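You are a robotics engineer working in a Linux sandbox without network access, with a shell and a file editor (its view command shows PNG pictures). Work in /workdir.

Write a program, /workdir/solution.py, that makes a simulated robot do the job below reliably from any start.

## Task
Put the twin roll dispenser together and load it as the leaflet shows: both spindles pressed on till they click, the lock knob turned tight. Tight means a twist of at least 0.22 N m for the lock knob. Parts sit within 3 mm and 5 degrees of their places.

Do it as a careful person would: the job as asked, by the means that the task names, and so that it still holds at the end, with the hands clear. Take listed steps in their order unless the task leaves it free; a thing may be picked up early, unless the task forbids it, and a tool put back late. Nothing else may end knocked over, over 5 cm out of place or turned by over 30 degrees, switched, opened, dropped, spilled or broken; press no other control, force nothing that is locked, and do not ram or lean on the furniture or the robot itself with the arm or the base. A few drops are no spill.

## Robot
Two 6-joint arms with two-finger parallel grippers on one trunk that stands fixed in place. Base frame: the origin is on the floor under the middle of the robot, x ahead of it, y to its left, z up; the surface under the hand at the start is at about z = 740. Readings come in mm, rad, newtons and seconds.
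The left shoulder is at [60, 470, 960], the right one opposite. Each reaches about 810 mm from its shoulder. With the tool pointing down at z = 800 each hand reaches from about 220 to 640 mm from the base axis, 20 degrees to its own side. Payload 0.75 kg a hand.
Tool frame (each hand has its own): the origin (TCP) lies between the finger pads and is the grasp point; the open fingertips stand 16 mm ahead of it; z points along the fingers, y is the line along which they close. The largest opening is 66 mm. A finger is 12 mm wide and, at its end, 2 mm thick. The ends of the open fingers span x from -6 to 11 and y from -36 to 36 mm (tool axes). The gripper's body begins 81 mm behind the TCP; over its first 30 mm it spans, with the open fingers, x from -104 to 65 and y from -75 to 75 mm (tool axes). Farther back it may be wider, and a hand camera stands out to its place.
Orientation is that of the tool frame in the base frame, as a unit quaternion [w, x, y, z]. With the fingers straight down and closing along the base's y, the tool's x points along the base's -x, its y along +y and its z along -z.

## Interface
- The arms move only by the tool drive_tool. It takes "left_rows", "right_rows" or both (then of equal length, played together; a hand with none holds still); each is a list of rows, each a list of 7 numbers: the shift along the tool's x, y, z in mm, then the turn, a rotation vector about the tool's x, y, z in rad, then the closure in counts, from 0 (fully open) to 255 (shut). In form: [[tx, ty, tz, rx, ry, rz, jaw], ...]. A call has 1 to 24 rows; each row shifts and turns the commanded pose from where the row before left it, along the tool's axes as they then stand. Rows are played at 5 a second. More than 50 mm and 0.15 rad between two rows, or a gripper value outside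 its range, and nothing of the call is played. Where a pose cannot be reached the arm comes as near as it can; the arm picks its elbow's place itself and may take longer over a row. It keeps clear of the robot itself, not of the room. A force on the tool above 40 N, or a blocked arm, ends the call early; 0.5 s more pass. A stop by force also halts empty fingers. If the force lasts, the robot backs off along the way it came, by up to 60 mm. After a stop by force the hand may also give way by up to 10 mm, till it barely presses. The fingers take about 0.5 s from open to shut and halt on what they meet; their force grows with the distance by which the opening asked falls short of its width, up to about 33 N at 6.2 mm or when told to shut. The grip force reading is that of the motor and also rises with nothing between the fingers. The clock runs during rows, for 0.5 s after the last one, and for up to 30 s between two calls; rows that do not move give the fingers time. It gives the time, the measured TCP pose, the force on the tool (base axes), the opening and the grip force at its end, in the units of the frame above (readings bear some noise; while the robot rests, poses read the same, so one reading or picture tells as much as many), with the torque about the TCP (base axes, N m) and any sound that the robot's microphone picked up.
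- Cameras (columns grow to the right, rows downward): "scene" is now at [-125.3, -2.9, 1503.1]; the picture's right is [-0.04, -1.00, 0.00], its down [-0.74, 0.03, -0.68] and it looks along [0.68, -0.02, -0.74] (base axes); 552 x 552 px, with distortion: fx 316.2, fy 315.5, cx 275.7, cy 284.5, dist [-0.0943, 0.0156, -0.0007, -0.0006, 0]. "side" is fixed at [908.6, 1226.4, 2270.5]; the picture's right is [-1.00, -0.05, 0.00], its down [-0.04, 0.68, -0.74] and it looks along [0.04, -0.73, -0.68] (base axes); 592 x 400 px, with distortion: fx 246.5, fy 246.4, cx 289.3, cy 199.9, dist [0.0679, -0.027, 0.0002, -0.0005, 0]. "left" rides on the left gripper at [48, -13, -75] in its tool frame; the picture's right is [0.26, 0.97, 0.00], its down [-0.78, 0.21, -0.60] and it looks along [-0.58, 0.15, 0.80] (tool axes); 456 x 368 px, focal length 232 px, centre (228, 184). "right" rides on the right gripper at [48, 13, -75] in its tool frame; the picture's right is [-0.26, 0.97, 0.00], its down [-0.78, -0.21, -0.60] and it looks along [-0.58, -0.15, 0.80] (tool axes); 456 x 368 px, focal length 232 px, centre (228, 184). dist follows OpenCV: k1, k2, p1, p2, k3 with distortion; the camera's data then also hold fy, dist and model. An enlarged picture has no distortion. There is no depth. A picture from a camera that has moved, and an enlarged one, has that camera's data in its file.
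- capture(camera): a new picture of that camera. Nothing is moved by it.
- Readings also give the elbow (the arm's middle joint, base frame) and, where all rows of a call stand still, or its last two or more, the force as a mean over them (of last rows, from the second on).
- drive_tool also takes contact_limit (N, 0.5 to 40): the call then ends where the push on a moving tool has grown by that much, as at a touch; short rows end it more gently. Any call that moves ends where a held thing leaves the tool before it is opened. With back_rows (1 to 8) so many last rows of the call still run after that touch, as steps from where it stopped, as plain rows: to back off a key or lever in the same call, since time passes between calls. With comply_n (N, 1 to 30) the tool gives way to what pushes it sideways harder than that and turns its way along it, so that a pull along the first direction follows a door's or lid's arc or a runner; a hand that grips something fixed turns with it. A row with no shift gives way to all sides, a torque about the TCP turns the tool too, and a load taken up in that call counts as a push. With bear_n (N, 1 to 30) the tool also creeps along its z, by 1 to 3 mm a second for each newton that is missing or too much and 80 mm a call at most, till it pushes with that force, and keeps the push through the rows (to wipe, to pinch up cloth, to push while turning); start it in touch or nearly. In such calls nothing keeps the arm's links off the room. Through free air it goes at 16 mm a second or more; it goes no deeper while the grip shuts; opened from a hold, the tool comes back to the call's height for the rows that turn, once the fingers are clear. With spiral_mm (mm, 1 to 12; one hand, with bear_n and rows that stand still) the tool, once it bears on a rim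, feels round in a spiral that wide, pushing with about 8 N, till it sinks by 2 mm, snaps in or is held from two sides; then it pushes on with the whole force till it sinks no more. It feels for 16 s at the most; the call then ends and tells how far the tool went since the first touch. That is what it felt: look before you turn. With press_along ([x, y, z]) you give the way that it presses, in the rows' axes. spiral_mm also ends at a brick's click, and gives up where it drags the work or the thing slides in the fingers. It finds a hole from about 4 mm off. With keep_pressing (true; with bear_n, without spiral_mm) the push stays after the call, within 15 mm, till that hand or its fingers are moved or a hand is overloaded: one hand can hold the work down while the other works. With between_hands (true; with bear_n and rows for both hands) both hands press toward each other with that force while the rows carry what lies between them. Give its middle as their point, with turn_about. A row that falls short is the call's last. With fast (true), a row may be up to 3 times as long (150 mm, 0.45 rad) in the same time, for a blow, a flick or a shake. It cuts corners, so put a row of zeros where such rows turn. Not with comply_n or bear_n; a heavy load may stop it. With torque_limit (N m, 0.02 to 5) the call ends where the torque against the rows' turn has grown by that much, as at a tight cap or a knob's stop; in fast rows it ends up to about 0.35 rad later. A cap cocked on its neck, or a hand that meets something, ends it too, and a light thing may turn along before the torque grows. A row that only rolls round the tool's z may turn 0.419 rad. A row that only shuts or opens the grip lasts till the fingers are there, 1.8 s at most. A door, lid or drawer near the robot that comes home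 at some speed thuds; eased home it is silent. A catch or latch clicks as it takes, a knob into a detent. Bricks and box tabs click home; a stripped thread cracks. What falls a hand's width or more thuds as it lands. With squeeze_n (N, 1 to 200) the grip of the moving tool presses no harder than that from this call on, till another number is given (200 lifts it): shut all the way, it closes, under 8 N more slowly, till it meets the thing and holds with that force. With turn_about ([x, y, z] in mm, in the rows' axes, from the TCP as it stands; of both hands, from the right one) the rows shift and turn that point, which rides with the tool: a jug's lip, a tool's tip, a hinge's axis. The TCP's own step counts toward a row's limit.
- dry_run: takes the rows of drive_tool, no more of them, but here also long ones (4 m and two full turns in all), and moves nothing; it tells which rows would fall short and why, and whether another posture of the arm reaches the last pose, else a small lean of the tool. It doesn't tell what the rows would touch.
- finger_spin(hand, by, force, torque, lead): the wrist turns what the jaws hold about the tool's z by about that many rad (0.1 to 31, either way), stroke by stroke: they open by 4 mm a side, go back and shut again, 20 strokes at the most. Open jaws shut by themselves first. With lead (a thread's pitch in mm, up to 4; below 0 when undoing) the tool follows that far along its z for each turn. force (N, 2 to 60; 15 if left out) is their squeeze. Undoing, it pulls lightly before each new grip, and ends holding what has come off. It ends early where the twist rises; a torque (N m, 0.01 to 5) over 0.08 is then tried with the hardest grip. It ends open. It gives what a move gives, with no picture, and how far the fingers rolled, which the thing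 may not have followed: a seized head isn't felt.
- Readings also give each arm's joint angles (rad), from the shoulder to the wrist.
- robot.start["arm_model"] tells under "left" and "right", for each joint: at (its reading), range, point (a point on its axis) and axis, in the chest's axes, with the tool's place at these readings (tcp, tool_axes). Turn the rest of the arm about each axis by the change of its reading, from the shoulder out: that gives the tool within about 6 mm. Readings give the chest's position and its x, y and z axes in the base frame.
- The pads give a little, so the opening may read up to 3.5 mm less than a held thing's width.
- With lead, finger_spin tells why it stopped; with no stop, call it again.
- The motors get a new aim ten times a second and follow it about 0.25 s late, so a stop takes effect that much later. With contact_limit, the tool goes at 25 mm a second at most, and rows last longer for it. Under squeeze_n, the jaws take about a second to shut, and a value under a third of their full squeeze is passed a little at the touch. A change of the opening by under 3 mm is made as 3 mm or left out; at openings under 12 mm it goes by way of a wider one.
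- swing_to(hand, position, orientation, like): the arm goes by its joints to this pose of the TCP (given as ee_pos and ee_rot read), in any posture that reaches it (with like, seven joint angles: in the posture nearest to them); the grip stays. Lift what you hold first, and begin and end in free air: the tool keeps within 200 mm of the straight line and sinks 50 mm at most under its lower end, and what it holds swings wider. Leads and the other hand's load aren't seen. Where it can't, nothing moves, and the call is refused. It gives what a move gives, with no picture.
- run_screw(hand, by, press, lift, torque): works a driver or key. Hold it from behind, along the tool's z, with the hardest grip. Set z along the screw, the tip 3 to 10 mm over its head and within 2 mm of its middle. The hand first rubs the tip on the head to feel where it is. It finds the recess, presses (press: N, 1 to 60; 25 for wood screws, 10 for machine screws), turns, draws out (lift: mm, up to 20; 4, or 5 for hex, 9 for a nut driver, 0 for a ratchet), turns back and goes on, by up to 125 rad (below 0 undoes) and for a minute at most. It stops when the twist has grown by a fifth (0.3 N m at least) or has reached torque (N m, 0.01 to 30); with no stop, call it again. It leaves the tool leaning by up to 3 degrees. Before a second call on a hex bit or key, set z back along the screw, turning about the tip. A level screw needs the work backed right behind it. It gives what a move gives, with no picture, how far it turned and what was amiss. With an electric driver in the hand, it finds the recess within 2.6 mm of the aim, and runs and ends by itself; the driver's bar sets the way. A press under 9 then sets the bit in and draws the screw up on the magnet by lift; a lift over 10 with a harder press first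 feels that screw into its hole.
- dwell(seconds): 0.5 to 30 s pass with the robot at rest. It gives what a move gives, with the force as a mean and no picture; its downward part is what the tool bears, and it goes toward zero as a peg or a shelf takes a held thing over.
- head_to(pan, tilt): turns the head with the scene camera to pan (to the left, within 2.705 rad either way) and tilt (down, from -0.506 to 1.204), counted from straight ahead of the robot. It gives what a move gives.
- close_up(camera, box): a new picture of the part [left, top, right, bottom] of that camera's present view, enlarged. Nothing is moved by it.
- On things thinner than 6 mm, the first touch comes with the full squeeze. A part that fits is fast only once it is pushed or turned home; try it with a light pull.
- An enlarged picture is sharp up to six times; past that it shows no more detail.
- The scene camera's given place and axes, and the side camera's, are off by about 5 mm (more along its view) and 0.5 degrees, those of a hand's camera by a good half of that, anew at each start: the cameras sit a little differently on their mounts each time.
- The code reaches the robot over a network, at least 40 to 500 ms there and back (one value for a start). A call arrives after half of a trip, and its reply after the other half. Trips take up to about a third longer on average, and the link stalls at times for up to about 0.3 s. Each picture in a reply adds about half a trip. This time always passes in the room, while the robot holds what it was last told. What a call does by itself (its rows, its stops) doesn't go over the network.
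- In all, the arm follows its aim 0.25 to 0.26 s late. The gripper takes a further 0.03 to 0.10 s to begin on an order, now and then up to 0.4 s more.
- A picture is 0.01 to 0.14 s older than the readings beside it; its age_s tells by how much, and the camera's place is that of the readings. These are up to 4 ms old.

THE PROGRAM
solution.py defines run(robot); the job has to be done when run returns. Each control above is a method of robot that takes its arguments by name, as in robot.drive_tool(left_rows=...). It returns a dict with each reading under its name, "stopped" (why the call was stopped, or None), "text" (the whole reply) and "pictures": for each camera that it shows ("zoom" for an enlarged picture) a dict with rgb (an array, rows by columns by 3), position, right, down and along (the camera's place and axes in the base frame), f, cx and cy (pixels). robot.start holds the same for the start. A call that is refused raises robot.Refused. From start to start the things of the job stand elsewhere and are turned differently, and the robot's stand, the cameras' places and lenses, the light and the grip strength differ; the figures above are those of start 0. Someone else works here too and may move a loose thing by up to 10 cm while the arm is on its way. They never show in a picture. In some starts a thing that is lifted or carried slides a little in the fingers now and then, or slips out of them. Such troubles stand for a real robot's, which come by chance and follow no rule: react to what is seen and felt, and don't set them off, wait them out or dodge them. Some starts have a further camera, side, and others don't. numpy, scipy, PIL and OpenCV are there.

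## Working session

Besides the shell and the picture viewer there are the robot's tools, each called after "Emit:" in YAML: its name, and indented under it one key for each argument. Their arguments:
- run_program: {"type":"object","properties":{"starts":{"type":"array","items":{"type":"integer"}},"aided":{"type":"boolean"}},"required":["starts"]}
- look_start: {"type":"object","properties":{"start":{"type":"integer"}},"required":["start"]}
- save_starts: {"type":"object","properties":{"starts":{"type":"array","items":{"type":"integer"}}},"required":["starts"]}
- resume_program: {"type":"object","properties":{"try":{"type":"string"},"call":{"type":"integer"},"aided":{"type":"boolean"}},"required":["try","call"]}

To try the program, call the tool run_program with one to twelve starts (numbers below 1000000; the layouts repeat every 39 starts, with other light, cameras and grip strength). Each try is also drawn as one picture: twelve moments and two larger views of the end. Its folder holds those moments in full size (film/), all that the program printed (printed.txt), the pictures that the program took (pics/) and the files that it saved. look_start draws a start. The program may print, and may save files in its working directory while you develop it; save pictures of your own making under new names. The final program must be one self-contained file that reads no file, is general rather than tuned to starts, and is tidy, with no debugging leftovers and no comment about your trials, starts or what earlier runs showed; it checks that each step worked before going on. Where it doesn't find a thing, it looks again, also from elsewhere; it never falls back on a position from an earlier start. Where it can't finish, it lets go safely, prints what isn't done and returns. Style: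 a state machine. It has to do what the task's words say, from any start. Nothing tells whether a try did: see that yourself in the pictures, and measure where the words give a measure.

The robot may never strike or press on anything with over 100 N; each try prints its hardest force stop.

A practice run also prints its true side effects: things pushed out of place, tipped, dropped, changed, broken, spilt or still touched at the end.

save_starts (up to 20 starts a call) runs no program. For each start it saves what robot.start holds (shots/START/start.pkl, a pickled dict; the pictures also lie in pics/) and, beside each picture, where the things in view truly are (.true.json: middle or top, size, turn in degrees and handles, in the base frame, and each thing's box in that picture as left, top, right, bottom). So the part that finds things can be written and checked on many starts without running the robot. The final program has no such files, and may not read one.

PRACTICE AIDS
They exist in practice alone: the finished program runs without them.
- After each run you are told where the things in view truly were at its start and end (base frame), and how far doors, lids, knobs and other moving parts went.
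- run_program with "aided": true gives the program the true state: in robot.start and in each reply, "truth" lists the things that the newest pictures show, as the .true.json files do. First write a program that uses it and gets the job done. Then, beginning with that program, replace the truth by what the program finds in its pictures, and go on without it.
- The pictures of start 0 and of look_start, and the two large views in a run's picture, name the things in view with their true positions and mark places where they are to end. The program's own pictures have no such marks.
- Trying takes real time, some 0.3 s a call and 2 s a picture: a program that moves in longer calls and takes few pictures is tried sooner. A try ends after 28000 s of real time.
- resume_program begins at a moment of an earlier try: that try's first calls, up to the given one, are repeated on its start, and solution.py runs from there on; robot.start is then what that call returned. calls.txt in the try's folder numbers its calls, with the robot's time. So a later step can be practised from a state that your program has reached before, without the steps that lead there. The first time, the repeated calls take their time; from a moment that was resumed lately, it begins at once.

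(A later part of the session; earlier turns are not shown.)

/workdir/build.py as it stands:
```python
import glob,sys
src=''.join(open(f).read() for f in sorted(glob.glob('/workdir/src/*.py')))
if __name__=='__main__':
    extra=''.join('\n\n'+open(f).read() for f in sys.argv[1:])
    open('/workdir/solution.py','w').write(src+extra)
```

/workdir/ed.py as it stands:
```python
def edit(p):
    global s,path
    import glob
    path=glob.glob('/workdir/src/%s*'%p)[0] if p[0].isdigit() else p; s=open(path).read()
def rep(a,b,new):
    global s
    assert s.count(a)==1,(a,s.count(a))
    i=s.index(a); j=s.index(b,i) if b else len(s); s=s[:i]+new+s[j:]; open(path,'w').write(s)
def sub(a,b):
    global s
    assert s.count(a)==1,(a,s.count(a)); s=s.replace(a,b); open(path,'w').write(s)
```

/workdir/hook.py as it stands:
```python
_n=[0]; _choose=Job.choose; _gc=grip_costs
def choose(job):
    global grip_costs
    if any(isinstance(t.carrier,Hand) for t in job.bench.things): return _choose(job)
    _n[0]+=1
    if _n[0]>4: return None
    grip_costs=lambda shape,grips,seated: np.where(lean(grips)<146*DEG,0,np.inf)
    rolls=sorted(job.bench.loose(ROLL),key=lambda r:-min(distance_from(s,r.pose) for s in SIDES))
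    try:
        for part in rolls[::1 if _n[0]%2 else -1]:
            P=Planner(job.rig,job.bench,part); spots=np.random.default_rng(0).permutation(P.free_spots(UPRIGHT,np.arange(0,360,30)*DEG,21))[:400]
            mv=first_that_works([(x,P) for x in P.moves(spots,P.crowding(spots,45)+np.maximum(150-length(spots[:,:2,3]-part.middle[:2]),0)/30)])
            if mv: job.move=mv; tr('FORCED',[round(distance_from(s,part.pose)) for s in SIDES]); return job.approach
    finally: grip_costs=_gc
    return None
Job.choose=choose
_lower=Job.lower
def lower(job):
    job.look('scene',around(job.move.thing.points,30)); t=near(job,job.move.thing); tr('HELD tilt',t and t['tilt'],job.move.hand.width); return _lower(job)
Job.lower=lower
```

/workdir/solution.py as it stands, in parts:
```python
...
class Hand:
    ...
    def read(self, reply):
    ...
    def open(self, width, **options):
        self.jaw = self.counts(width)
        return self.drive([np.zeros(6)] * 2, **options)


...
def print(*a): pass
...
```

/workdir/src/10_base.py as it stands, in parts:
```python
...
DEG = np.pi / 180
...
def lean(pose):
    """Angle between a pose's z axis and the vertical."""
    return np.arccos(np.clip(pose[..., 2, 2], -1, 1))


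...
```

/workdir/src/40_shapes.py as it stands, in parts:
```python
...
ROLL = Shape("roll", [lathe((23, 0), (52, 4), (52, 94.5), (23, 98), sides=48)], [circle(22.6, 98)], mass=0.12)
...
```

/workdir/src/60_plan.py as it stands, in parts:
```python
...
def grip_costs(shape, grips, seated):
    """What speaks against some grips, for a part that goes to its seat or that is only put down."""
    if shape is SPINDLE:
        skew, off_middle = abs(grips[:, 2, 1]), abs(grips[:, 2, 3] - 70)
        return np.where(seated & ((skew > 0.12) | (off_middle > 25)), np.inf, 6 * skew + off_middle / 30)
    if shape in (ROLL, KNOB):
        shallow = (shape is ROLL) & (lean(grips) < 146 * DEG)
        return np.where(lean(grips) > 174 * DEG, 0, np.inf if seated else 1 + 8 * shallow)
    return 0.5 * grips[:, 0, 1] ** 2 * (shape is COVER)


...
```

```bash
cd /workdir; for f in runs/075_*/trace.txt; do echo $f; grep -E "FORCED|HELD|    w |TROUBLE|approach|thud|heard" $f | cut -c1-120; done
```

```text
runs/075_start202/trace.txt
FORCED [700, 1025]
58 70s approach roll left spot [390. 465.] cost 0.8 pitch 37->37 rise 0
    w 33.90
HELD tilt 9 30.40
FORCED [322, 989]
86 132s approach roll left spot [525. 510.] cost 0.6 pitch 37->37 rise 0
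    w 34.90
TROUBLE the left hand was stopped: stopped in row 5 (left hand): the held thing left the tool; the commanded pose is now
FORCED [573, 782]
106 167s approach roll left spot [570. 450.] cost 0.7 pitch 37->37 rise 0
    w 34.90
TROUBLE the left hand was stopped: stopped in row 5 (left hand): the held thing left the tool; the commanded pose is now
FORCED [315, 980]
130 213s approach roll left spot [525. 465.] cost 0.7 pitch 37->37 rise 0
    w 34.40
TROUBLE the left hand was stopped: stopped in row 5 (left hand): the held thing left the tool; the commanded pose is now
runs/075_start248/trace.txt
FORCED [678, 704]
58 96s approach roll left spot [360. 345.] cost 0.6 pitch 37->37 rise 0
    w 34.70
HELD tilt 6 30.70
FORCED [323, 870]
86 173s approach roll left spot [495. 450.] cost 0.6 pitch 37->37 rise 0
    w 34.70
TROUBLE the left hand was stopped: stopped in row 5 (left hand): the held thing left the tool; the commanded pose is now
TROUBLE the roll is not in the hand
FORCED [480, 805]
116 247s approach roll left spot [480. 465.] cost 0.6 pitch 37->37 rise 0
    w 31.60
HELD tilt 13 29.10
FORCED [314, 877]
145 312s approach roll left spot [360. 195.] cost 0.6 pitch 37->37 rise 0
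    w 34.70
TROUBLE the left hand was stopped: stopped in row 5 (left hand): the held thing left the tool; the commanded pose is now
runs/075_start249/trace.txt
FORCED [685, 712]
58 68s approach roll left spot [330. 420.] cost 0.6 pitch 37->37 rise 0
    w 33.80
HELD tilt 13 29.60
FORCED [271, 927]
87 132s approach roll left spot [495. 450.] cost 0.6 pitch 37->37 rise 0
    w 34.60
HELD tilt 8 31.20
FORCED [680, 939]
112 175s approach roll left spot [375. 330.] cost 0.6 pitch 37->37 rise 0
TROUBLE the roll is no longer where it was
FORCED [435, 1015]
127 207s approach roll left spot [360. 345.] cost 0.6 pitch 37->37 rise 0
    w 32.90
HELD tilt 7 30.00
runs/075_start250/trace.txt
FORCED [624, 957]
58 77s approach roll left spot [405. 420.] cost 0.7 pitch 37->37 rise 0
    w 33.70
HELD tilt 8 30.30
FORCED [345, 957]
85 139s approach roll left spot [555. 420.] cost 0.6 pitch 37->37 rise 0
    w 35.10
HELD tilt 16 29.60
TROUBLE the roll does not reach the bench
HELD tilt 7 28.90
FORCED [558, 554]
127 222s approach roll left spot [375. 435.] cost 0.8 pitch 37->37 rise 0
    w 35.50
TROUBLE the left hand was stopped: stopped in row 6 (left hand): the held thing left the tool; the commanded pose is now
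FORCED [450, 833]
150 273s approach roll left spot [405. 405.] cost 0.6 pitch 37->37 rise 0
    w 35.10
HELD tilt 12 29.60
runs/075_start266/trace.txt
FORCED [531, 817]
58 70s approach roll left spot [345. 570.] cost 0.6 pitch 37->37 rise 0
    w 32.30
HELD tilt 10 29.80
FORCED [300, 1077]
85 130s approach roll left spot [465. 480.] cost 0.6 pitch 37->37 rise 0
    w 33.60
HELD tilt 11 29.90
FORCED [502, 956]
110 174s approach roll left spot [315. 420.] cost 0.6 pitch 37->37 rise 0
    w 34.20
HELD tilt 14 30.50
FORCED [256, 926]
138 229s approach roll left spot [525. 270.] cost 0.6 pitch 37->37 rise 0
    w 34.70
HELD tilt 15 30.40
TROUBLE the roll does not reach the bench
HELD tilt 7 28.90
runs/075_start280/trace.txt
FORCED [700, 1025]
58 84s approach roll left spot [390. 465.] cost 0.9 pitch 37->37 rise 0
    w 34.20
HELD tilt 9 30.60
FORCED [325, 991]
87 154s approach roll left spot [540. 510.] cost 0.6 pitch 37->37 rise 0
    w 34.40
HELD tilt 14 30.20
FORCED [572, 782]
113 207s approach roll left spot [330. 555.] cost 0.7 pitch 37->37 rise 0
    w 34.60
TROUBLE the left hand was stopped: stopped in row 5 (left hand): the held thing left the tool; the commanded pose is now
FORCED [482, 1099]
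134 254s approach roll left spot [315. 540.] cost 0.6 pitch 37->37 rise 0
    w 35.00
HELD tilt 7 27.60
```

```bash
cd /workdir; : > hook.py; cat > e.py <<'EOF'
from ed import *
edit('60')
sub("""        shallow = (shape is ROLL) & (lean(grips) < 146 * DEG)
        return np.where(lean(grips) > 174 * DEG, 0, np.inf if seated else 1 + 8 * shallow)
""","""        # The steepest fingers hold a roll poorly; they are for one that nothing else reaches.
        steep = (shape is ROLL) & (lean(grips) < 146 * DEG)
        return np.where(lean(grips) > 174 * DEG, 0, np.inf if seated else 1 + 15 * steep)
""")
EOF
python3 e.py; awk 'length>120' src/*; (for s in 124 55; do python3 stress.py $s; done > tmp/s2.txt &  for s in 93 170; do python3 stress.py $s; done > tmp/s3.txt; wait); cat tmp/s2.txt tmp/s3.txt; cat sp.sh; for f in runs/075_*/trace.txt; do grep -c FORCED $f; done; grep -h -c "left the tool" runs/075_*/printed.txt
```

```text
124 L7 21s n14 [r<3 345,600] ~ [P>14 345,60] s<3 [s<5 465,457] s< r< r< R< [P<6 390,-45]M0.59 ~ [R<5 420,165] R< Sh> C> k>
55 L16 25s n15 ~ [R<3 360,405] [s<4 510,487] [r<3 600,435] [P>16 420,120] s< s< r< r> R< ~ [R<23 390,420] R< [P<4 435,-90]M0.71 Sh> C> k>
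93 L15 13s n13 [s<4 405,352] [P>5 330,15] s< s< r< r< ~ [R<6 420,375] R< [R<23 375,435] R< Sh> ~ C> k>
170 L14 18s n15 [R<3 585,390] [r<3 510,495] ~ [P>18 450,150] s> s< r< r< R< [P< 390,-45]M0.59 ~ [P> 390,-105]M0.59 [R>23 375,-450] R> Sh> C> k>
export OMP_NUM_THREADS=1 OPENBLAS_NUM_THREADS=1; cd /workdir
(python3 simplan.py $(seq 0 19) > tmp/p1.txt 2>&1 &  python3 simplan.py $(seq 20 38) > tmp/p2.txt 2>&1; wait); cut -c1-230 tmp/p1.txt tmp/p2.txt
4
4
4
4
4
4
3
2
0
1
0
1
```

```bash
cd /workdir; cat src/20_view.py src/45_vision.py
```

```text
# -------------------------------------------------------------------- views

WOOD_TONE = np.array([0.17, -0.25])


def picture_pose(picture):
    """The camera's pose as the robot gives it: x right, y down, z along the view."""
    u, _, v = np.linalg.svd(np.array([picture["right"], picture["down"], picture["along"]]).T)
    return make_pose(u @ v, picture["position"])


class View:
    """An undistorted picture together with its camera's pose and the robot's own bodies as they then stood."""

    def __init__(self, camera, picture, pose):
        self.camera, self.pose = camera, pose
        self.rgb = np.ascontiguousarray(picture["rgb"][..., :3])
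        self.f = picture["f"]
        self.centre = np.array([picture["cx"], picture["cy"]]) - 0.5
        self.size = np.array(self.rgb.shape[1::-1])
        self.colours, self.robot = None, []

    @property
    def eye(self):
        return self.pose[:3, 3]

    def local(self, points):
        return (points - self.eye) @ self.pose[:3, :3]

    def project(self, points):
        local = self.local(points)
        return self.f * local[..., :2] / np.maximum(local[..., 2:], 1e-3) + self.centre

    def shows(self, pixels, border=0):
        return ((pixels >= border) & (pixels <= self.size - 1 - border)).all(-1)

    def rays(self, pixels):
        flat = (pixels - self.centre) / self.f
        return np.concatenate([flat, np.ones_like(flat[..., :1])], -1) @ self.pose[:3, :3].T

    def adjust(self, pixels, points):
        """Move the camera until some points show at some pixels."""
        start = self.pose

        def misses(step):
            self.pose = start @ nudge(step)
            return (self.project(points) - pixels).ravel()

        misses(least_squares(misses, np.zeros(6), loss="soft_l1", f_scale=0.3,
                             x_scale=[1, 1, 1, 0.005, 0.005, 0.005]).x)


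def hit_level(eye, rays, height):
    return eye + rays * (height - eye[2]) / rays[..., 2:]


def tones(rgb):
    """Colours as ln(red / green), ln(blue / green) and ln(brightness)."""
    level = np.log(rgb.astype(np.float32) + 4)
    return np.dstack([np.minimum(level[..., 0] - level[..., 1], 0.9),
                      np.maximum(level[..., 2] - level[..., 1], -1.3),
                      np.log(rgb.mean(2, dtype=np.float32) + 4)])


def white_balance(view):
    """Factors for red, green and blue that give the wood, the colour that prevails on the bench, its usual tone."""
    x, y = np.mgrid[330:700:12, -650:650:12].reshape(2, -1)
    pixels = view.project(np.c_[x, y, np.full(len(x), TABLE)])
    columns, rows = pixels[view.shows(pixels)].round().astype(int).T
    tone = tones(cv2.blur(view.rgb, (3, 3)))[rows, columns]
    tone = tone[tone[:, 2] > tone[:, 2].mean() - 0.5, :2]
    alike = (abs(tone - tone[:, None]) < (0.04, 0.06)).all(2)
    red, blue = WOOD_TONE - np.median(tone[alike[alike.sum(1).argmax()]], 0)
    return np.exp(np.array([red, 0, blue]) - max(red, 0, blue))


def looks_wooden(rgb):
    return cv2.inRange(cv2.cvtColor(rgb, cv2.COLOR_RGB2HSV), (9, 45, 35), (28, 185, 255)) > 0


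class BenchMap:
    """The bench top seen from above at 1 mm a pixel; rows run along x, columns along y."""

    ORIGIN = np.array([150.0, -850.0])
    SHAPE = (800, 1700)
    PATCH = 18

    def __init__(self, views):
        self.rgb = np.zeros(self.SHAPE + (3,), np.uint8)
        self.seen = np.zeros(self.SHAPE, bool)
        grain, wood = np.zeros(self.SHAPE, np.float32), np.zeros(self.SHAPE, bool)
        for view in views:
            rgb, seen = self.flatten(view)
            new = seen & ~self.seen
            view_grain, view_wood = self.grain_of(rgb, seen)
            self.rgb[new], grain[new], wood[new] = rgb[new], view_grain[new], view_wood[new]
            self.seen |= seen
        self.grain, self.wood = grain, wood
        eye = views[0].eye
        cx, cy = (eye[:2] - self.ORIGIN)[::-1] + 0.5
        self.view = View("scene", {"rgb": self.rgb, "f": eye[2] - TABLE, "cx": cx, "cy": cy},
                         make_pose([[0, 1, 0], [1, 0, 0], [0, 0, -1]], eye))

    @classmethod
    def flatten(cls, view):
        """A view thrown onto the bench top, and where it reaches."""
        lens = np.array([[view.f, 0, view.centre[0]], [0, view.f, view.centre[1]], [0, 0, 1]])
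        corner = np.r_[cls.ORIGIN, TABLE] - view.eye
        warp = lens @ view.pose[:3, :3].T @ np.c_[[0, 1, 0], [1, 0, 0], corner]
        size, flags = cls.SHAPE[::-1], cv2.WARP_INVERSE_MAP
        rgb = cv2.warpPerspective(view.rgb, warp, size, flags=flags | cv2.INTER_LINEAR)
        inner = np.pad(np.ones(view.size[::-1] - 6, np.uint8), 3)
        seen = cv2.warpPerspective(inner, warp, size, flags=flags | cv2.INTER_NEAREST) > 0
        rows, columns = np.ogrid[:cls.SHAPE[0], :cls.SHAPE[1]]
        return rgb, seen & (warp[2, 0] * columns + warp[2, 1] * rows + warp[2, 2] > 0)

    @staticmethod
    def grain_of(rgb, seen):
        """Fine brightness pattern of the bare wood, and where bare wood shows."""
        wood = (looks_wooden(cv2.blur(rgb, (3, 3))) & seen).astype(np.uint8)
        square = np.ones((5, 5), np.uint8)
        wood = cv2.erode(cv2.morphologyEx(wood, cv2.MORPH_CLOSE, square), square)
        weight = wood.astype(np.float32)
        level = np.log(rgb.sum(2, dtype=np.float32) + 10) * weight
        fine, coarse = (cv2.GaussianBlur(level, (0, 0), s) / (cv2.GaussianBlur(weight, (0, 0), s) + 1e-6)
                        for s in (1.0, 4.0))
        return (fine - coarse) * weight, wood > 0

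    def match(self, view, reach, least):
        """Pixels of a view and the bench points that they show, found by the grain; None if too few agree."""
        grain, wood = self.grain_of(*self.flatten(view))
        half, edge = self.PATCH, self.PATCH + reach
        whole = cv2.blur(wood.astype(np.float32), (2 * half + 1,) * 2) > 0.95
        spots = np.argwhere(whole[edge:-edge:12, edge:-edge:12]) * 12 + edge
        ground = np.c_[spots + self.ORIGIN, np.full(len(spots), TABLE)]
        spots = spots[length(ground - view.eye) < 2.0 * (view.eye[2] - TABLE)]
        shown, found = [], []
        for row, column in spots[::len(spots) // 160 + 1]:
            score = cv2.matchTemplate(
                self.grain[row - edge:row + edge + 1, column - edge:column + edge + 1],
                grain[row - half:row + half + 1, column - half:column + half + 1], cv2.TM_CCOEFF_NORMED)
            i, j = np.unravel_index(score.argmax(), score.shape)
            if score[i, j] > 0.55 and 0 < min(i, j) and max(i, j) < 2 * reach:
                offset = [i + peak_offset(*score[i - 1:i + 2, j]), j + peak_offset(*score[i, j - 1:j + 2])]
                shown.append([row, column])
                found.append(np.add([row, column], offset) - reach)
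        if len(shown) < least:
            return None
        shown, found = np.array(shown, float), np.array(found)
        _, agree = cv2.findHomography(shown, found, cv2.RANSAC, 1.0 + reach / 30)
        if agree is None or agree.sum() < least:
            return None
        shown, found = (np.c_[p + self.ORIGIN, np.full(len(p), TABLE)][agree.ravel() > 0]
                        for p in (shown, found))
        return view.project(shown), found

    def locate(self, view):
        """Correct a view's pose by the grain, from coarse to fine; gives the matches, or None."""
        given, pivot = view.pose, shift(*view.eye)
        for yaw in (0, 7, -7, 14, -14):
            view.pose = pivot @ turn(Z, yaw * DEG) @ inverse(pivot) @ given
            for reach, least in ((90, 20), (20, 35), (5, 40), (3, 40)):
                matches = self.match(view, reach, least)
                if matches is None:
                    break
                view.adjust(*matches)
            else:
                return matches
        return None


def peak_offset(before, top, after):
    """Where a parabola through three samples peaks, from the middle one."""
    return 0.5 * (before - after) / np.minimum(before - 2 * top + after, -1e-9)


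# ------------------------------------------------------------------- vision

# The tones of all things, counted from that of the wood: the mean, then the spread.
COLOURS = (
    ("wood", (0, 0, -0.1), (0.05, 0.08, 0.4)),
    ("shade", (0.08, -0.12, -0.5), (0.08, 0.14, 0.4)),
    (PLATE, (-0.18, 0.25, 0.4), (0.04, 0.06, 0.28)),
    (SPINDLE, (-0.21, 0.32, -0.2), (0.05, 0.07, 0.28)),
    (RING, (0.55, -0.4, 0.0), (0.15, 0.25, 0.45)),
    (ROLL, (-0.04, 0.29, 0.3), (0.06, 0.06, 0.35)),
    (SHUTTER, (0.03, -0.85, 0.0), (0.1, 0.2, 0.45)),
    (SHUTTER, (-0.04, -0.35, 0.35), (0.06, 0.15, 0.2)),
    (BLOCK, (0.15, -0.25, -0.2), (0.07, 0.12, 0.35)),
    (COVER, (-0.55, 0.6, 0.0), (0.18, 0.15, 0.4)),
    (KNOB, (-0.14, 0.27, -1.1), (0.08, 0.1, 0.35)),
)
# Scores of a fit: beyond doubt, good enough, and too poor for the thing to be there.
PLAIN, SURE, FAINT = 0.7, 0.5, 0.3
ON_BENCH = np.array([20, 20, 0, 0, 0, 0.3])
ASTRAY = np.array([20, 20, 4, 0.08, 0.08, 0.3])
ON_PEG = np.array([0.5, 0.5, 5, 0.01, 0.01, 0.005])
ON_POST = np.array([2, 2, 2, 0, 0, 0.1])
IN_HAND = np.array([3, 0.5, 3, 0.01, 0.08, 0.01])


def sort_colours(view, on_bench, wood_tones):
    """Give a view the chance of each colour at each pixel. wood_tones keeps the bench's tone for each camera."""
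    rgb = cv2.GaussianBlur(view.rgb, (0, 0), 0.8)
    tone, wood = tones(rgb), looks_wooden(rgb) & on_bench
    if wood.mean() > 0.15 or view.camera not in wood_tones:
        wood_tones[view.camera] = np.percentile(tone[wood], (50, 70), axis=0)[(0, 0, 1), (0, 1, 2)] - (0, 0, 0.05)
    tone -= wood_tones[view.camera]
    chances = {}
    for key, mean, spread in COLOURS:
        distance = np.square((tone - np.float32(mean)) / np.float32(spread)).sum(2)
        chances[key] = chances.get(key, 0) + (1 + distance / 6) ** -5
    total = sum(chances.values()) + 1e-3
    view.colours = {key: value / total for key, value in chances.items()}
    # In shade a thing takes on the next darker grey, and with a sheen the next lighter one.
    grey, black = view.colours[SPINDLE], view.colours[KNOB]
    view.colours[PLATE] += 0.8 * grey
    view.colours.update({SPINDLE: grey + 0.45 * black, KNOB: black + 0.6 * grey})
    return view


def sample(view, image, points):
    """An image's values where a grid of points shows."""
    pixels = view.project(points).astype(np.float32)
    return cv2.remap(image, pixels[..., 0], pixels[..., 1], cv2.INTER_LINEAR, borderMode=cv2.BORDER_REPLICATE)


def first_hit(view, bodies, points):
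    """How far in front of each point its line of sight meets a body; -inf if it meets none."""
    rays = unit(points - view.eye)
    entry = np.full(len(points), np.inf)
    for pose, solid in bodies:
        entry = np.minimum(entry, solid.entry((view.eye - pose[:3, 3]) @ pose[:3, :3], rays @ pose[:3, :3]))
    return length(points - view.eye) - entry


def silhouette(view, bodies):
    mask = np.zeros(view.size[::-1], np.uint8)
    for pose, solid in bodies:
        pixels = np.clip(view.project(carry(pose, solid.points)), -1e4, 1e4)
        cv2.fillConvexPoly(mask, cv2.convexHull(pixels.round().astype(np.int32)), 1)
    return mask


def outline(view, thing, hiding, spacing=2.0):
    """Points on a thing's visible edges, the way out of it across the line of sight, and which are of holes.

    Some bodies and the robot hide what is behind them, unless hiding is None.
    """
    loops = []
    for pose, solid in thing.bodies:
        corners = carry(pose, solid.points)
        rays = unit(corners - view.eye)
        ahead = unit(rays.mean(0))
        across = unit(np.cross(ahead, [0.3, 0.5, 0.8]))
        flat = rays @ np.c_[across, np.cross(ahead, across)] / np.maximum(rays @ ahead, 0.02)[:, None]
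        loops.append((corners[cv2.convexHull(np.float32(flat * 500), returnPoints=False)[:, 0]], False))
    for hole in thing.shape.holes:
        mouth = carry(thing.pose, hole)
        if unit(np.cross(mouth[1] - mouth[0], mouth[2] - mouth[1])) @ unit(view.eye - mouth[0]) > 0.3:
            loops.append((mouth, True))
    parts = [(*along_loop(loop, spacing), hole) for loop, hole in loops]
    points, directions = (np.vstack([part[i] for part in parts]) for i in (0, 1))
    holes = np.concatenate([np.full(len(part[0]), part[2]) for part in parts])
    outward = unit(np.cross(directions, points - view.eye))
    own = first_hit(view, thing.bodies, points + outward * ~holes[:, None])
    keep = np.where(holes, own < 1, np.isinf(own)) & (view.local(points)[:, 2] > 20)
    keep &= view.shows(view.project(points), 3)
    hiding = [] if hiding is None else [*hiding, *view.robot]
    hiding += [(thing.pose @ pose, solid) for pose, solid in thing.companions]
    for step in (-1.5, 1.5):
        keep[keep] = first_hit(view, hiding, points[keep] + step * outward[keep]) < 1
    return points[keep], outward[keep], holes[keep]


def find_edges(view, shape, points, outward, holes, reach):
    """How far out the true edge lies from each outline point, and how clear it is (0 to 1)."""
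    pixel = np.median(view.local(points)[:, 2]) / view.f
    step = max(pixel / 2, reach / 20)
    rim = int(np.ceil(max(2 * pixel, reach / 4, 0.8) / step))
    count = int(np.ceil(reach / step)) + rim
    offsets = np.arange(-count, count + 1) * step
    lines = points[:, None] + offsets[:, None] * outward[:, None]
    aside = unit(np.cross(outward, points - view.eye))[:, None] * max(pixel, 0.6)
    image = view.rgb.astype(np.float32)
    colour = sum(sample(view, image, lines + side * aside) for side in (-1, 0, 1)) / 3
    colour = gaussian_filter1d(colour, 1.2, axis=1)
    own = gaussian_filter1d(sample(view, view.colours[shape], lines), rim / 3, axis=1)
    here, inside, outside = slice(rim, -rim), slice(0, -2 * rim), slice(2 * rim, None)
    slope = length(np.gradient(colour, axis=1))[:, here]
    level = colour.mean(2) + 20
    contrast = length(colour[:, inside] - colour[:, outside]) / (level[:, inside] + level[:, outside])
    fitting = np.where(holes[:, None], np.clip(3 * np.log(level[:, inside] / level[:, outside]), 0, 1),
                       (0.2 + own[:, inside]) * (1.2 - own[:, outside]) / 1.44)
    peaks = (slope >= np.roll(slope, 1, 1)) & (slope >= np.roll(slope, -1, 1))
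    merit = (peaks * np.sqrt(slope) * fitting * np.exp(-(offsets[here] / reach) ** 2))[:, 1:-1]
    row, best = np.arange(len(points)), merit.argmax(1) + 1
    fine = np.clip(peak_offset(*(slope[row, best + k] for k in (-1, 0, 1))), -0.5, 0.5)
    clear = np.minimum(contrast[row, best] / 0.15, 1) * np.minimum(2 * fitting[row, best], 1) * peaks[row, best]
    return offsets[here][best] + fine * step, clear, np.full(len(points), np.hypot(0.25, 0.4 * pixel))


def fit(thing, views, hiding, spread, frame=None, reaches=(8, 4, 2, 1.5)):
    """Move a thing until its outline lies on the edges in the views.

    spread tells how far it may be shifted and turned in the axes of frame (by
    default the base axes at its middle). Gives the share of the visible outline
    that lies on an edge, and that outline's length.
    """
    frame = shift(*thing.middle) if frame is None else frame
    moved, before = np.zeros(6), thing.pose
    for reach in reaches:
        rows, found = [], []
        for view in views:
            points, outward, holes = outline(view, thing, hiding)
            if len(points) >= 5:
                found.append(find_edges(view, thing.shape, points, outward, holes, reach))
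                normals = outward @ frame[:3, :3]
                rows.append(np.c_[normals, np.cross(carry(inverse(frame), points), normals)] * spread)
        if not rows:
            return 0.0, 0.0
        rows, (misses, clear, noise) = np.vstack(rows), np.hstack(found)
        step = np.zeros(6)
        for scale in (2, 1, 0.5, 0.25, 0.25):
            left = (misses - rows @ step) / np.maximum(scale * reach, 1.5 * noise)
            weight = 0.15 * clear / (noise * (1 + left ** 2)) ** 2
            step = np.linalg.solve(rows.T * weight @ rows + np.eye(6), rows.T * weight @ misses - moved)
        moved += step
        thing.pose = frame @ nudge(step * spread) @ inverse(frame) @ thing.pose
    if not thing.shape.period:
        thing.pose = thing.pose @ turn(Z, -heading(inverse(before) @ thing.pose))
    on_edge = abs(misses - rows @ step) < 2.2 * noise
    return float((np.minimum(2 * clear, 1) * on_edge).mean()), 2.0 * len(misses)


def likeness(views, thing, hiding):
    """How well colours and dark holes bear out a thing's outline: 1 at best, 0 for no sign of it."""
    marks = []
    for view in views:
        points, outward, holes = outline(view, thing, hiding)
        if len(points):
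            pairs = points[:, None] + outward[:, None] * np.array([[-1.7], [2.2]])
            own = sample(view, view.colours[thing.shape], pairs)
            level = np.log(sample(view, view.rgb, pairs).mean(2) + 10)
            marks += [(own[:, 0] - own[:, 1])[~holes], np.clip(4 * (level[:, 0] - level[:, 1]), 0, 1)[holes]]
    return float(np.concatenate(marks).mean()) if marks else 0.0


def coverage(view, thing):
    """How much of a thing's colour lies within its silhouette."""
    return float((view.colours[thing.shape] * silhouette(view, thing.bodies)).sum())


def guesses(view, shape, rests, companions, seed):
    """For each of some ways of resting, the thing near a seed point that the colours suit best."""
    size = shape.high - shape.low
    margin = np.clip(size[:2].max() / 14, 3, 10)
    steps = np.arange(-size[:2].max() / 3 - 8, size[:2].max() / 3 + 8, margin * 0.8)
    shifts = np.stack(np.meshgrid(steps, steps, [0]), -1).reshape(-1, 3)
    colour = cv2.GaussianBlur(view.colours[shape], (0, 0), 0.3 * margin * view.f / length(seed - view.eye))
    for rest in rests:
        period = 2 * np.pi if lies(rest) else shape.period
        middle = carry(rest, shape.middle[None])[0]
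        place = hit_level(view.eye, seed - view.eye, TABLE + min(middle[2], 10 if shape is PLATE else 60))
        ranked = []
        for yaw in np.arange(0, period + 1e-3, 2.4 * margin / size.max()):
            thing = Thing(shape, shift(*place[:2], TABLE) @ turn(Z, yaw) @ rest, companions)
            points, outward, holes = outline(view, thing, None, size.max() / 16)
            if (~holes).sum() > 8:
                inside, outside = (sample(view, colour, (points + side * margin * outward)[~holes] + shifts[:, None])
                                   for side in (-0.7, 0.7))
                scores = (inside - outside).mean(1)
                thing.pose = shift(*shifts[scores.argmax()]) @ thing.pose
                ranked.append((scores.max(), thing))
        if ranked:
            yield max(ranked, key=lambda entry: entry[0])[1]


def half_turn(thing):
    pivot = shift(*thing.middle)
    return Thing(thing.shape, pivot @ turn(Z, np.pi) @ inverse(pivot) @ thing.pose, thing.companions)


def two_ways(thing):
    """Whether a thing differs from itself turned by half on the bench."""
    return thing.shape.period > np.pi or lies(thing.pose)


def judge(thing, views, hiding, spread=ON_BENCH, **options):
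    """Fit a thing to the views; gives how sure it is to be there (0 to 1), or None if too little of it shows."""
    support, seen = fit(thing, views, hiding, spread, **options)
    if seen < 0.5 * length(thing.shape.high - thing.shape.low):
        return None
    return (support + likeness(views, thing, hiding)) / 2


def find(view, shape, rests, known, region, companions=(), tray=None, least=SURE):
    """Look in a region (a mask) of a view for one more thing of a shape, with a least score; gives it or None.

    It has one of some rests and stands in none of the known things, but it may lie on a tray:
    the plate, or the cover once that is on.
    """
    hiding = bodies_of(known)
    level = ROOF if tray and tray.shape is COVER else FLOOR
    if tray:
        known = [thing for thing in known if thing is not tray and thing.shape is not PLATE
                 and thing.points[:, 2].max() > TABLE + level]
    taken = silhouette(view, view.robot + bodies_of(thing for thing in known if thing.shape is not PLATE))
    mask = np.uint8((view.colours[shape] > 0.5) & region & (cv2.dilate(taken, np.ones((5, 5))) == 0))
    radius = length(shape.high - shape.low) / 2
    best, best_score = None, least
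    for _ in range(8):
        depth = cv2.distanceTransform(np.pad(mask, 1), cv2.DIST_L2, 3)[1:-1, 1:-1]
        if depth.max() < 2.5 or best and best_score > PLAIN:
            break
        peak = np.array(np.unravel_index(depth.argmax(), depth.shape)[::-1])
        span = radius * view.f / view.local(hit_level(view.eye, view.rays(peak), TABLE))[2]
        core = np.argwhere(depth > 0.45 * depth.max())[:, ::-1]
        seed = core[length(core - peak) <= span].mean(0)
        for spot in (seed, peak):
            cv2.circle(mask, tuple(int(value) for value in spot), int(0.7 * span) + 3, 0, -1)
        for guess in guesses(view, shape, rests, companions, hit_level(view.eye, view.rays(seed), TABLE)):
            sight, spread = view.eye - guess.middle, ON_BENCH
            raised = Thing(shape, shift(*level * sight / sight[2]) @ guess.pose)
            if tray and overlap(raised, tray):
                guess, spread = raised, ON_BENCH if shape is KNOB else ASTRAY
            for thing in [guess, half_turn(guess)] if two_ways(guess) else [guess]:
                score = judge(thing, [view], hiding, spread, reaches=(radius / 10 + 3, 5, 3, 2)) or 0
                score *= min(1, len(outline(view, thing, hiding)[0]) / (1.2 * radius))
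                if score > best_score and not any(overlap(thing, other) for other in known):
                    best, best_score = thing, score
    return best


def overlap(one, other):
    """Whether two things on the bench would stand in each other."""
    if {one.shape, other.shape} == {SHUTTER, BLOCK}:
        return False
    hulls = [cv2.convexHull(np.float32(thing.points[:, :2])) for thing in (one, other)]
    return cv2.intersectConvexConvex(*hulls)[0] > 0.25 * min(map(cv2.contourArea, hulls))
```

```bash
cd /workdir; cat src/50_bench.py
```

```text
# -------------------------------------------------------------------- bench

IN_BLOCK = [(inverse(SHUTTER.rests[0]), BLOCK.solids[0])]
IN_SLOT = np.array([6, 0.7, 0, 0.02, 0.003, 0.01])
PARTS = (COVER, ROLL, ROLL, SHUTTER, PLATE, SPINDLE, SPINDLE, RING, RING, KNOB)
CELL = 3.0


def disc(radius):
    return cv2.getStructuringElement(cv2.MORPH_ELLIPSE, (2 * int(radius) + 1,) * 2)


class Relief:
    """Heights over the bench, widened by a margin."""

    SHAPE = tuple(int(size / CELL) for size in BenchMap.SHAPE)

    def __init__(self, ground, bodies, margin):
        heights = ground
        for pose, solid in bodies:
            points = carry(pose, solid.points)
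            layer = np.zeros_like(heights)
            hull = cv2.convexHull(np.int32(16 * self.cells(points)[:, ::-1]))
            heights = np.maximum(heights, cv2.fillConvexPoly(layer, hull, float(points[:, 2].max()), shift=4))
        self.heights, self.margin = cv2.dilate(heights, disc(margin / CELL)), margin

    @staticmethod
    def cells(points):
        return (points[..., :2] - BenchMap.ORIGIN) / CELL

    @classmethod
    def places(cls):
        return np.moveaxis(np.indices(cls.SHAPE), 0, -1) * CELL + BenchMap.ORIGIN

    @classmethod
    def lookup(cls, grid, points):
        cells = np.clip(np.rint(cls.cells(points)).astype(int), 0, np.subtract(cls.SHAPE, 1))
        return grid[cells[..., 0], cells[..., 1]]

    def depth(self, poses, points):
        """For each pose, how deep the deepest of the points that it carries lies under the relief."""
        depths = [np.zeros(0)]
        for first in range(0, len(poses), 200):
            carried = carry(poses[first:first + 200], points)
            depths.append((self.lookup(self.heights, carried) - carried[..., 2]).max(-1))
        return np.concatenate(depths)


# The heights of the robot's own deck, and the same with the gap that the robot keeps to it.
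PLATFORM = np.float32(840 * (Relief.places()[..., 0] < 176))
KEEP_OUT = Relief(np.float32(850 * (Relief.places()[..., 0] < 190)), [], 0)


class Bench:
    """What stands where: the parts, the block, and the heights of all else."""

    def __init__(self):
        self.things, self.dropped = [], set()
        self.ground = np.full(Relief.SHAPE, TABLE, np.float32)
        self.top = np.zeros(Relief.SHAPE, bool)
        self.bare = np.zeros(Relief.SHAPE, bool)

    def all(self, shape):
        return [thing for thing in self.things if thing.shape is shape]

    def one(self, shape):
        return next(iter(self.all(shape)), None)

    def loose(self, shape):
        return [thing for thing in self.all(shape) if not isinstance(thing.carrier, Thing)]

    def astray(self, thing):
        """Whether a thing lies loose on the plate."""
        plate = self.one(PLATE)
        return bool(plate) and thing.shape not in (PLATE, BLOCK) and not thing.carrier and overlap(thing, plate)

    def others(self, thing):
        """Everything but a thing and what rides on it."""
        return [other for other in self.things if thing not in (other, other.carrier)]

    def with_riders(self, thing):
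        return bodies_of(other for other in self.things if thing in (other, other.carrier))

    def mass(self, thing):
        return sum(other.shape.mass for other in self.things if thing in (other, other.carrier))

    def drop(self, thing):
        """Take a thing to have fallen off its carrier onto the bench below; over the plate it has to be found anew."""
        self.dropped.add(thing.shape)
        thing.put_on(None)
        rest = thing.shape.rests[0]
        thing.pose = shift(*thing.pose[:2, 3], TABLE) @ turn(Z, heading(thing.pose @ inverse(rest))) @ rest
        if self.astray(thing):
            self.things.remove(thing)

    def relief(self, margin, *without):
        standing = [thing for thing in self.things if not isinstance(thing.carrier, Hand)
                    and thing not in without and thing.carrier not in without]
        return Relief(np.maximum(self.ground, PLATFORM), bodies_of(standing), margin)

    def missing(self):
        shapes = list(PARTS)
        for thing in self.things:
            if thing.shape in shapes:
                shapes.remove(thing.shape)
        return shapes

    def outline_top(self, view):
        """Find the bench's near and side edges in the map, around the large patches that have just the wood's tone."""
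        x, y = np.moveaxis(Relief.places(), -1, 0)
        rgb = sample(view, cv2.blur(view.rgb, (5, 5)), np.dstack([x, y, np.full(x.shape, TABLE)]))
        wood = (abs(tones(rgb) - np.median(tones(rgb)[looks_wooden(rgb)], 0)) < (0.07, 0.105, 0.7)).all(2) & (x < 700)
        _, patches = cv2.connectedComponents(cv2.morphologyEx(np.uint8(wood), cv2.MORPH_OPEN, disc(1)))
        wood = (patches > 0) & (np.bincount(patches.ravel())[patches] * CELL ** 2 > 70000)
        along, across = x[wood.sum(1) * CELL > 500], y[:, wood.sum(0) * CELL > 90]
        if not along.size:
            raise Trouble("the bench does not show")
        self.top = (x > along.min() + 3) & (y > across.min() + 10) & (y < across.max() - 10)

    def region(self, view):
        """Pixels of a view in which parts may show."""
        rays = view.rays(np.moveaxis(np.indices(view.size[::-1]), 0, -1)[..., ::-1])
        spots = hit_level(view.eye, rays, TABLE + 15)
        return Relief.lookup(self.top, spots + (15, 0, 0)) & (rays[..., 2] < -0.3) & (spots[..., 0] < 830)

    def map_the_rest(self, view):
        """Note where the bench is bare, and how high anything unknown may be.

        What is hidden counts as bare if no part is missing and nothing unknown stands near it.
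        """
        wood = sum(view.colours[key] for key in ("wood", "shade", BLOCK)) > 0.4
        known = cv2.dilate(silhouette(view, view.robot + bodies_of(self.things)), disc(6)) > 0
        strange = cv2.morphologyEx(np.uint8(~wood & ~known & view.rgb.any(2)), cv2.MORPH_OPEN, disc(7))
        maybe = cv2.morphologyEx(np.uint8(strange | known), cv2.MORPH_CLOSE, disc(12))
        places = np.dstack([Relief.places(), np.full(Relief.SHAPE, TABLE)])
        standing = (sample(view, strange, places) > 0) & self.top
        hidden = sample(view, np.uint8(known), places) > 0
        if not self.missing():
            hidden &= cv2.dilate(np.uint8(standing), disc(100 / CELL)) > 0
        self.bare = ~standing & self.top & (self.bare | ~hidden)
        for thing in self.things:
            if not isinstance(thing.carrier, Hand):
                self.bare |= Relief(np.zeros_like(self.ground), thing.bodies, 9).heights > 0
        ground = np.full(Relief.SHAPE, TABLE, np.float32)
        for height in range(20, 320, 20):
            ground[standing] = TABLE + height
            standing &= sample(view, maybe, places + [0, 0, height]) > 0
        self.ground = np.where(hidden & ~self.bare, np.maximum(self.ground, ground), ground)

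    def hiding(self, thing):
        return bodies_of(other for other in self.things if other is not thing)

    def mark(self, thing):
        """What shows best where a thing stands: the cover once it is on the plate, else the thing itself."""
        return next((cover for cover in self.all(COVER) if cover.carrier is thing), thing)

    def track(self, thing, views, enough=SURE):
        """Refit a standing thing if that is sure enough; gives how sure it is to be there, or None if it is hidden."""
        before = thing.pose
        if thing.shape is SHUTTER:
            if not self.astray(thing):
                block = self.one(BLOCK)
                fit(block, views, self.hiding(block), ON_BENCH / 4, reaches=(5, 3, 2))
                middle = block.pose @ SHUTTER.rests[0]
                thing.pose = middle @ shift((inverse(middle) @ before)[0, 3])
            score = judge(thing, views, self.hiding(thing), IN_SLOT, frame=thing.pose)
        elif self.astray(thing) and thing.shape is not KNOB:
            score = judge(thing, views, self.hiding(thing), ASTRAY / 2)
        else:
            mark = self.mark(thing)
            seen = Thing(mark.shape, mark.pose)
            score = judge(seen, views, self.hiding(mark))
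            if score and mark.shape is PLATE:
                # The plate's near edge allows a second, poorer fit a little beyond the true one.
                nearer = Thing(PLATE, shift(-2.5) @ seen.pose)
                if (other := judge(nearer, views, self.hiding(mark), reaches=(2, 1.5)) or 0) > score + 0.02:
                    score, seen = other, nearer
            thing.pose = seen.pose @ inverse(mark.pose) @ before
        if score is None or score < enough:
            thing.pose = before
        return score

    def reorient(self, thing, views):
        """Turn a thing by half if the views suit that better; gives by how much they favour the way it then has."""
        ways = [Thing(thing.shape, thing.pose), half_turn(thing)]
        scores = [judge(way, views, self.hiding(thing)) or 0 for way in ways]
        if scores[1] > max(scores[0], SURE) + 0.02:
            thing.pose = half_turn(thing).pose
        return abs(scores[0] - scores[1]) * (max(scores) > SURE)

    def find_rest(self, thing, views):
        """Set a thing that has fallen to the way of resting that the views suit best."""
        shape, ways = thing.shape, [Thing(thing.shape, thing.pose)]
        ground = shift(*thing.middle[:2], thing.points[:, 2].min())
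        for rest in shape.rests + shape.tumbles:
            yaws = np.arange(0, 2 * np.pi if lies(rest) else shape.period, 0.53)
            ways += [Thing(shape, pose) for pose in ground @ turn(Z, yaws) @ rest]
        scores = [judge(way, views, self.hiding(thing)) or 0 for way in ways]
        if max(scores) > max(scores[0] + 0.03, SURE):
            thing.pose = ways[np.argmax(scores)].pose

    def find_over(self, part, views, highest):
        """A part as it shows on the plate, where it is taken to be or caught up to some height above; else None."""
        fits, flat = [], part.shape is SHUTTER
        for height, tilt in itertools.product(np.arange(0, highest, 9), (0, -10, 10) if flat else (0,)):
            seen = Thing(part.shape, shift(z=height) @ part.pose @ turn(Y, tilt * DEG))
            score = judge(seen, views, self.hiding(part), ON_PEG * (1, 1, 1, 1 + 3 * flat, 1, 1), frame=seen.pose)
            fits.append(((score or 0) - 0.1 * bool(height or tilt), seen))
        score, seen = max(fits, key=lambda entry: entry[0])
        return seen if score > 0.35 else None

    def update(self, view):
        """Bring all that is known up to date with a map of the bench."""
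        for thing in [thing for thing in self.things if not thing.carrier and thing.shape is not BLOCK]:
            score = self.track(thing, [view])
            if score is None:
                continue
            if thing.shape is PLATE:
                self.find_plate_again(view, score)
            elif score < SURE or thing.shape in (COVER, SPINDLE) and self.better_fit(thing, view, score):
                self.things.remove(thing)
            elif thing.shape is SPINDLE and thing.mishaps:
                self.reorient(thing, [view])
        self.search(view)
        self.map_the_rest(view)

    def better_fit(self, thing, view, score):
        """A long thing that was shifted lengthwise still half fits its old place; gives a much better fit, or None."""
        mark = self.mark(thing)
        riders = bodies_of(other for other in self.things if other.carrier is mark)
        return score < PLAIN and find(view, mark.shape, mark.shape.rests, self.others(thing), self.region(view),
                                      [(inverse(mark.pose) @ pose, solid) for pose, solid in riders],
                                      least=max(score + 0.12, SURE))

    def find_plate_again(self, view, score):
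        """If the plate was shifted, find it with all that is on it."""
        plate = self.one(PLATE)
        mark, found = self.mark(plate), self.better_fit(plate, view, score)
        if found:
            if self.mass(plate) > PLATE.mass and abs(wrap(heading(found.pose) - heading(mark.pose))) > np.pi / 2:
                found = half_turn(found)
            plate.pose = shift(z=mark.pose[2, 3] - TABLE) @ found.pose @ inverse(mark.pose) @ plate.pose
            self.track(plate, [view])
        elif score < FAINT:
            raise Trouble("the back plate does not show")

    def search(self, view):
        """Look in a view for the parts that are missing."""
        region = self.region(view)
        for shape in self.missing():
            tray = self.one(PLATE) and self.mark(self.one(PLATE)) if shape in self.dropped - {SHUTTER} else None
            thing = (find(view, shape, shape.rests, self.things, region, IN_BLOCK if shape is SHUTTER else (), tray)
                     or tray and find(view, shape, shape.tumbles, self.things, region, (), tray))
            if thing and shape is SHUTTER:
                self.things = self.others(self.one(BLOCK)) if self.one(BLOCK) else self.things
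                self.things.append(Thing(BLOCK, thing.pose @ IN_BLOCK[0][0]))
                thing.companions = []
            if thing:
                self.things.append(thing)
```

```bash
cd /workdir; python3 build.py; wc -l solution.py; grep -n -E "open\(['\"]|pickle|truth|hook|trace|import os|import sys" solution.py; grep -n "print(" solution.py; python3 -c "
import ast,re
s=open('solution.py').read(); t=ast.parse(s)
names=[n.name for n in ast.walk(t) if isinstance(n,(ast.FunctionDef,ast.ClassDef))]+[x.id for n in t.body if isinstance(n,ast.Assign) for k in n.targets for x in ast.walk(k) if isinstance(x,ast.Name)]
print('unused:',[n for n in names if len(re.findall(r'\b'+n+r'\b',s))<2])
"; cp solution.py tmp/solution_076.py; rm -rf tmp/src_076; cp -r src tmp/src_076; ls -d runs/*_start3[0-9][0-9] 2>/dev/null; df -h /workdir | tail -1
```

```text
2549 solution.py
1995:        print(f"Setback: {trouble}.")
2238:            print("The dispenser is put together and loaded.")
2536:        print("Not done:", ", ".join(seat.shape.name for seat in self.empty) + ".")
unused: ['__post_init__']
/dev/vda        252G   57G   25G  70% /
```

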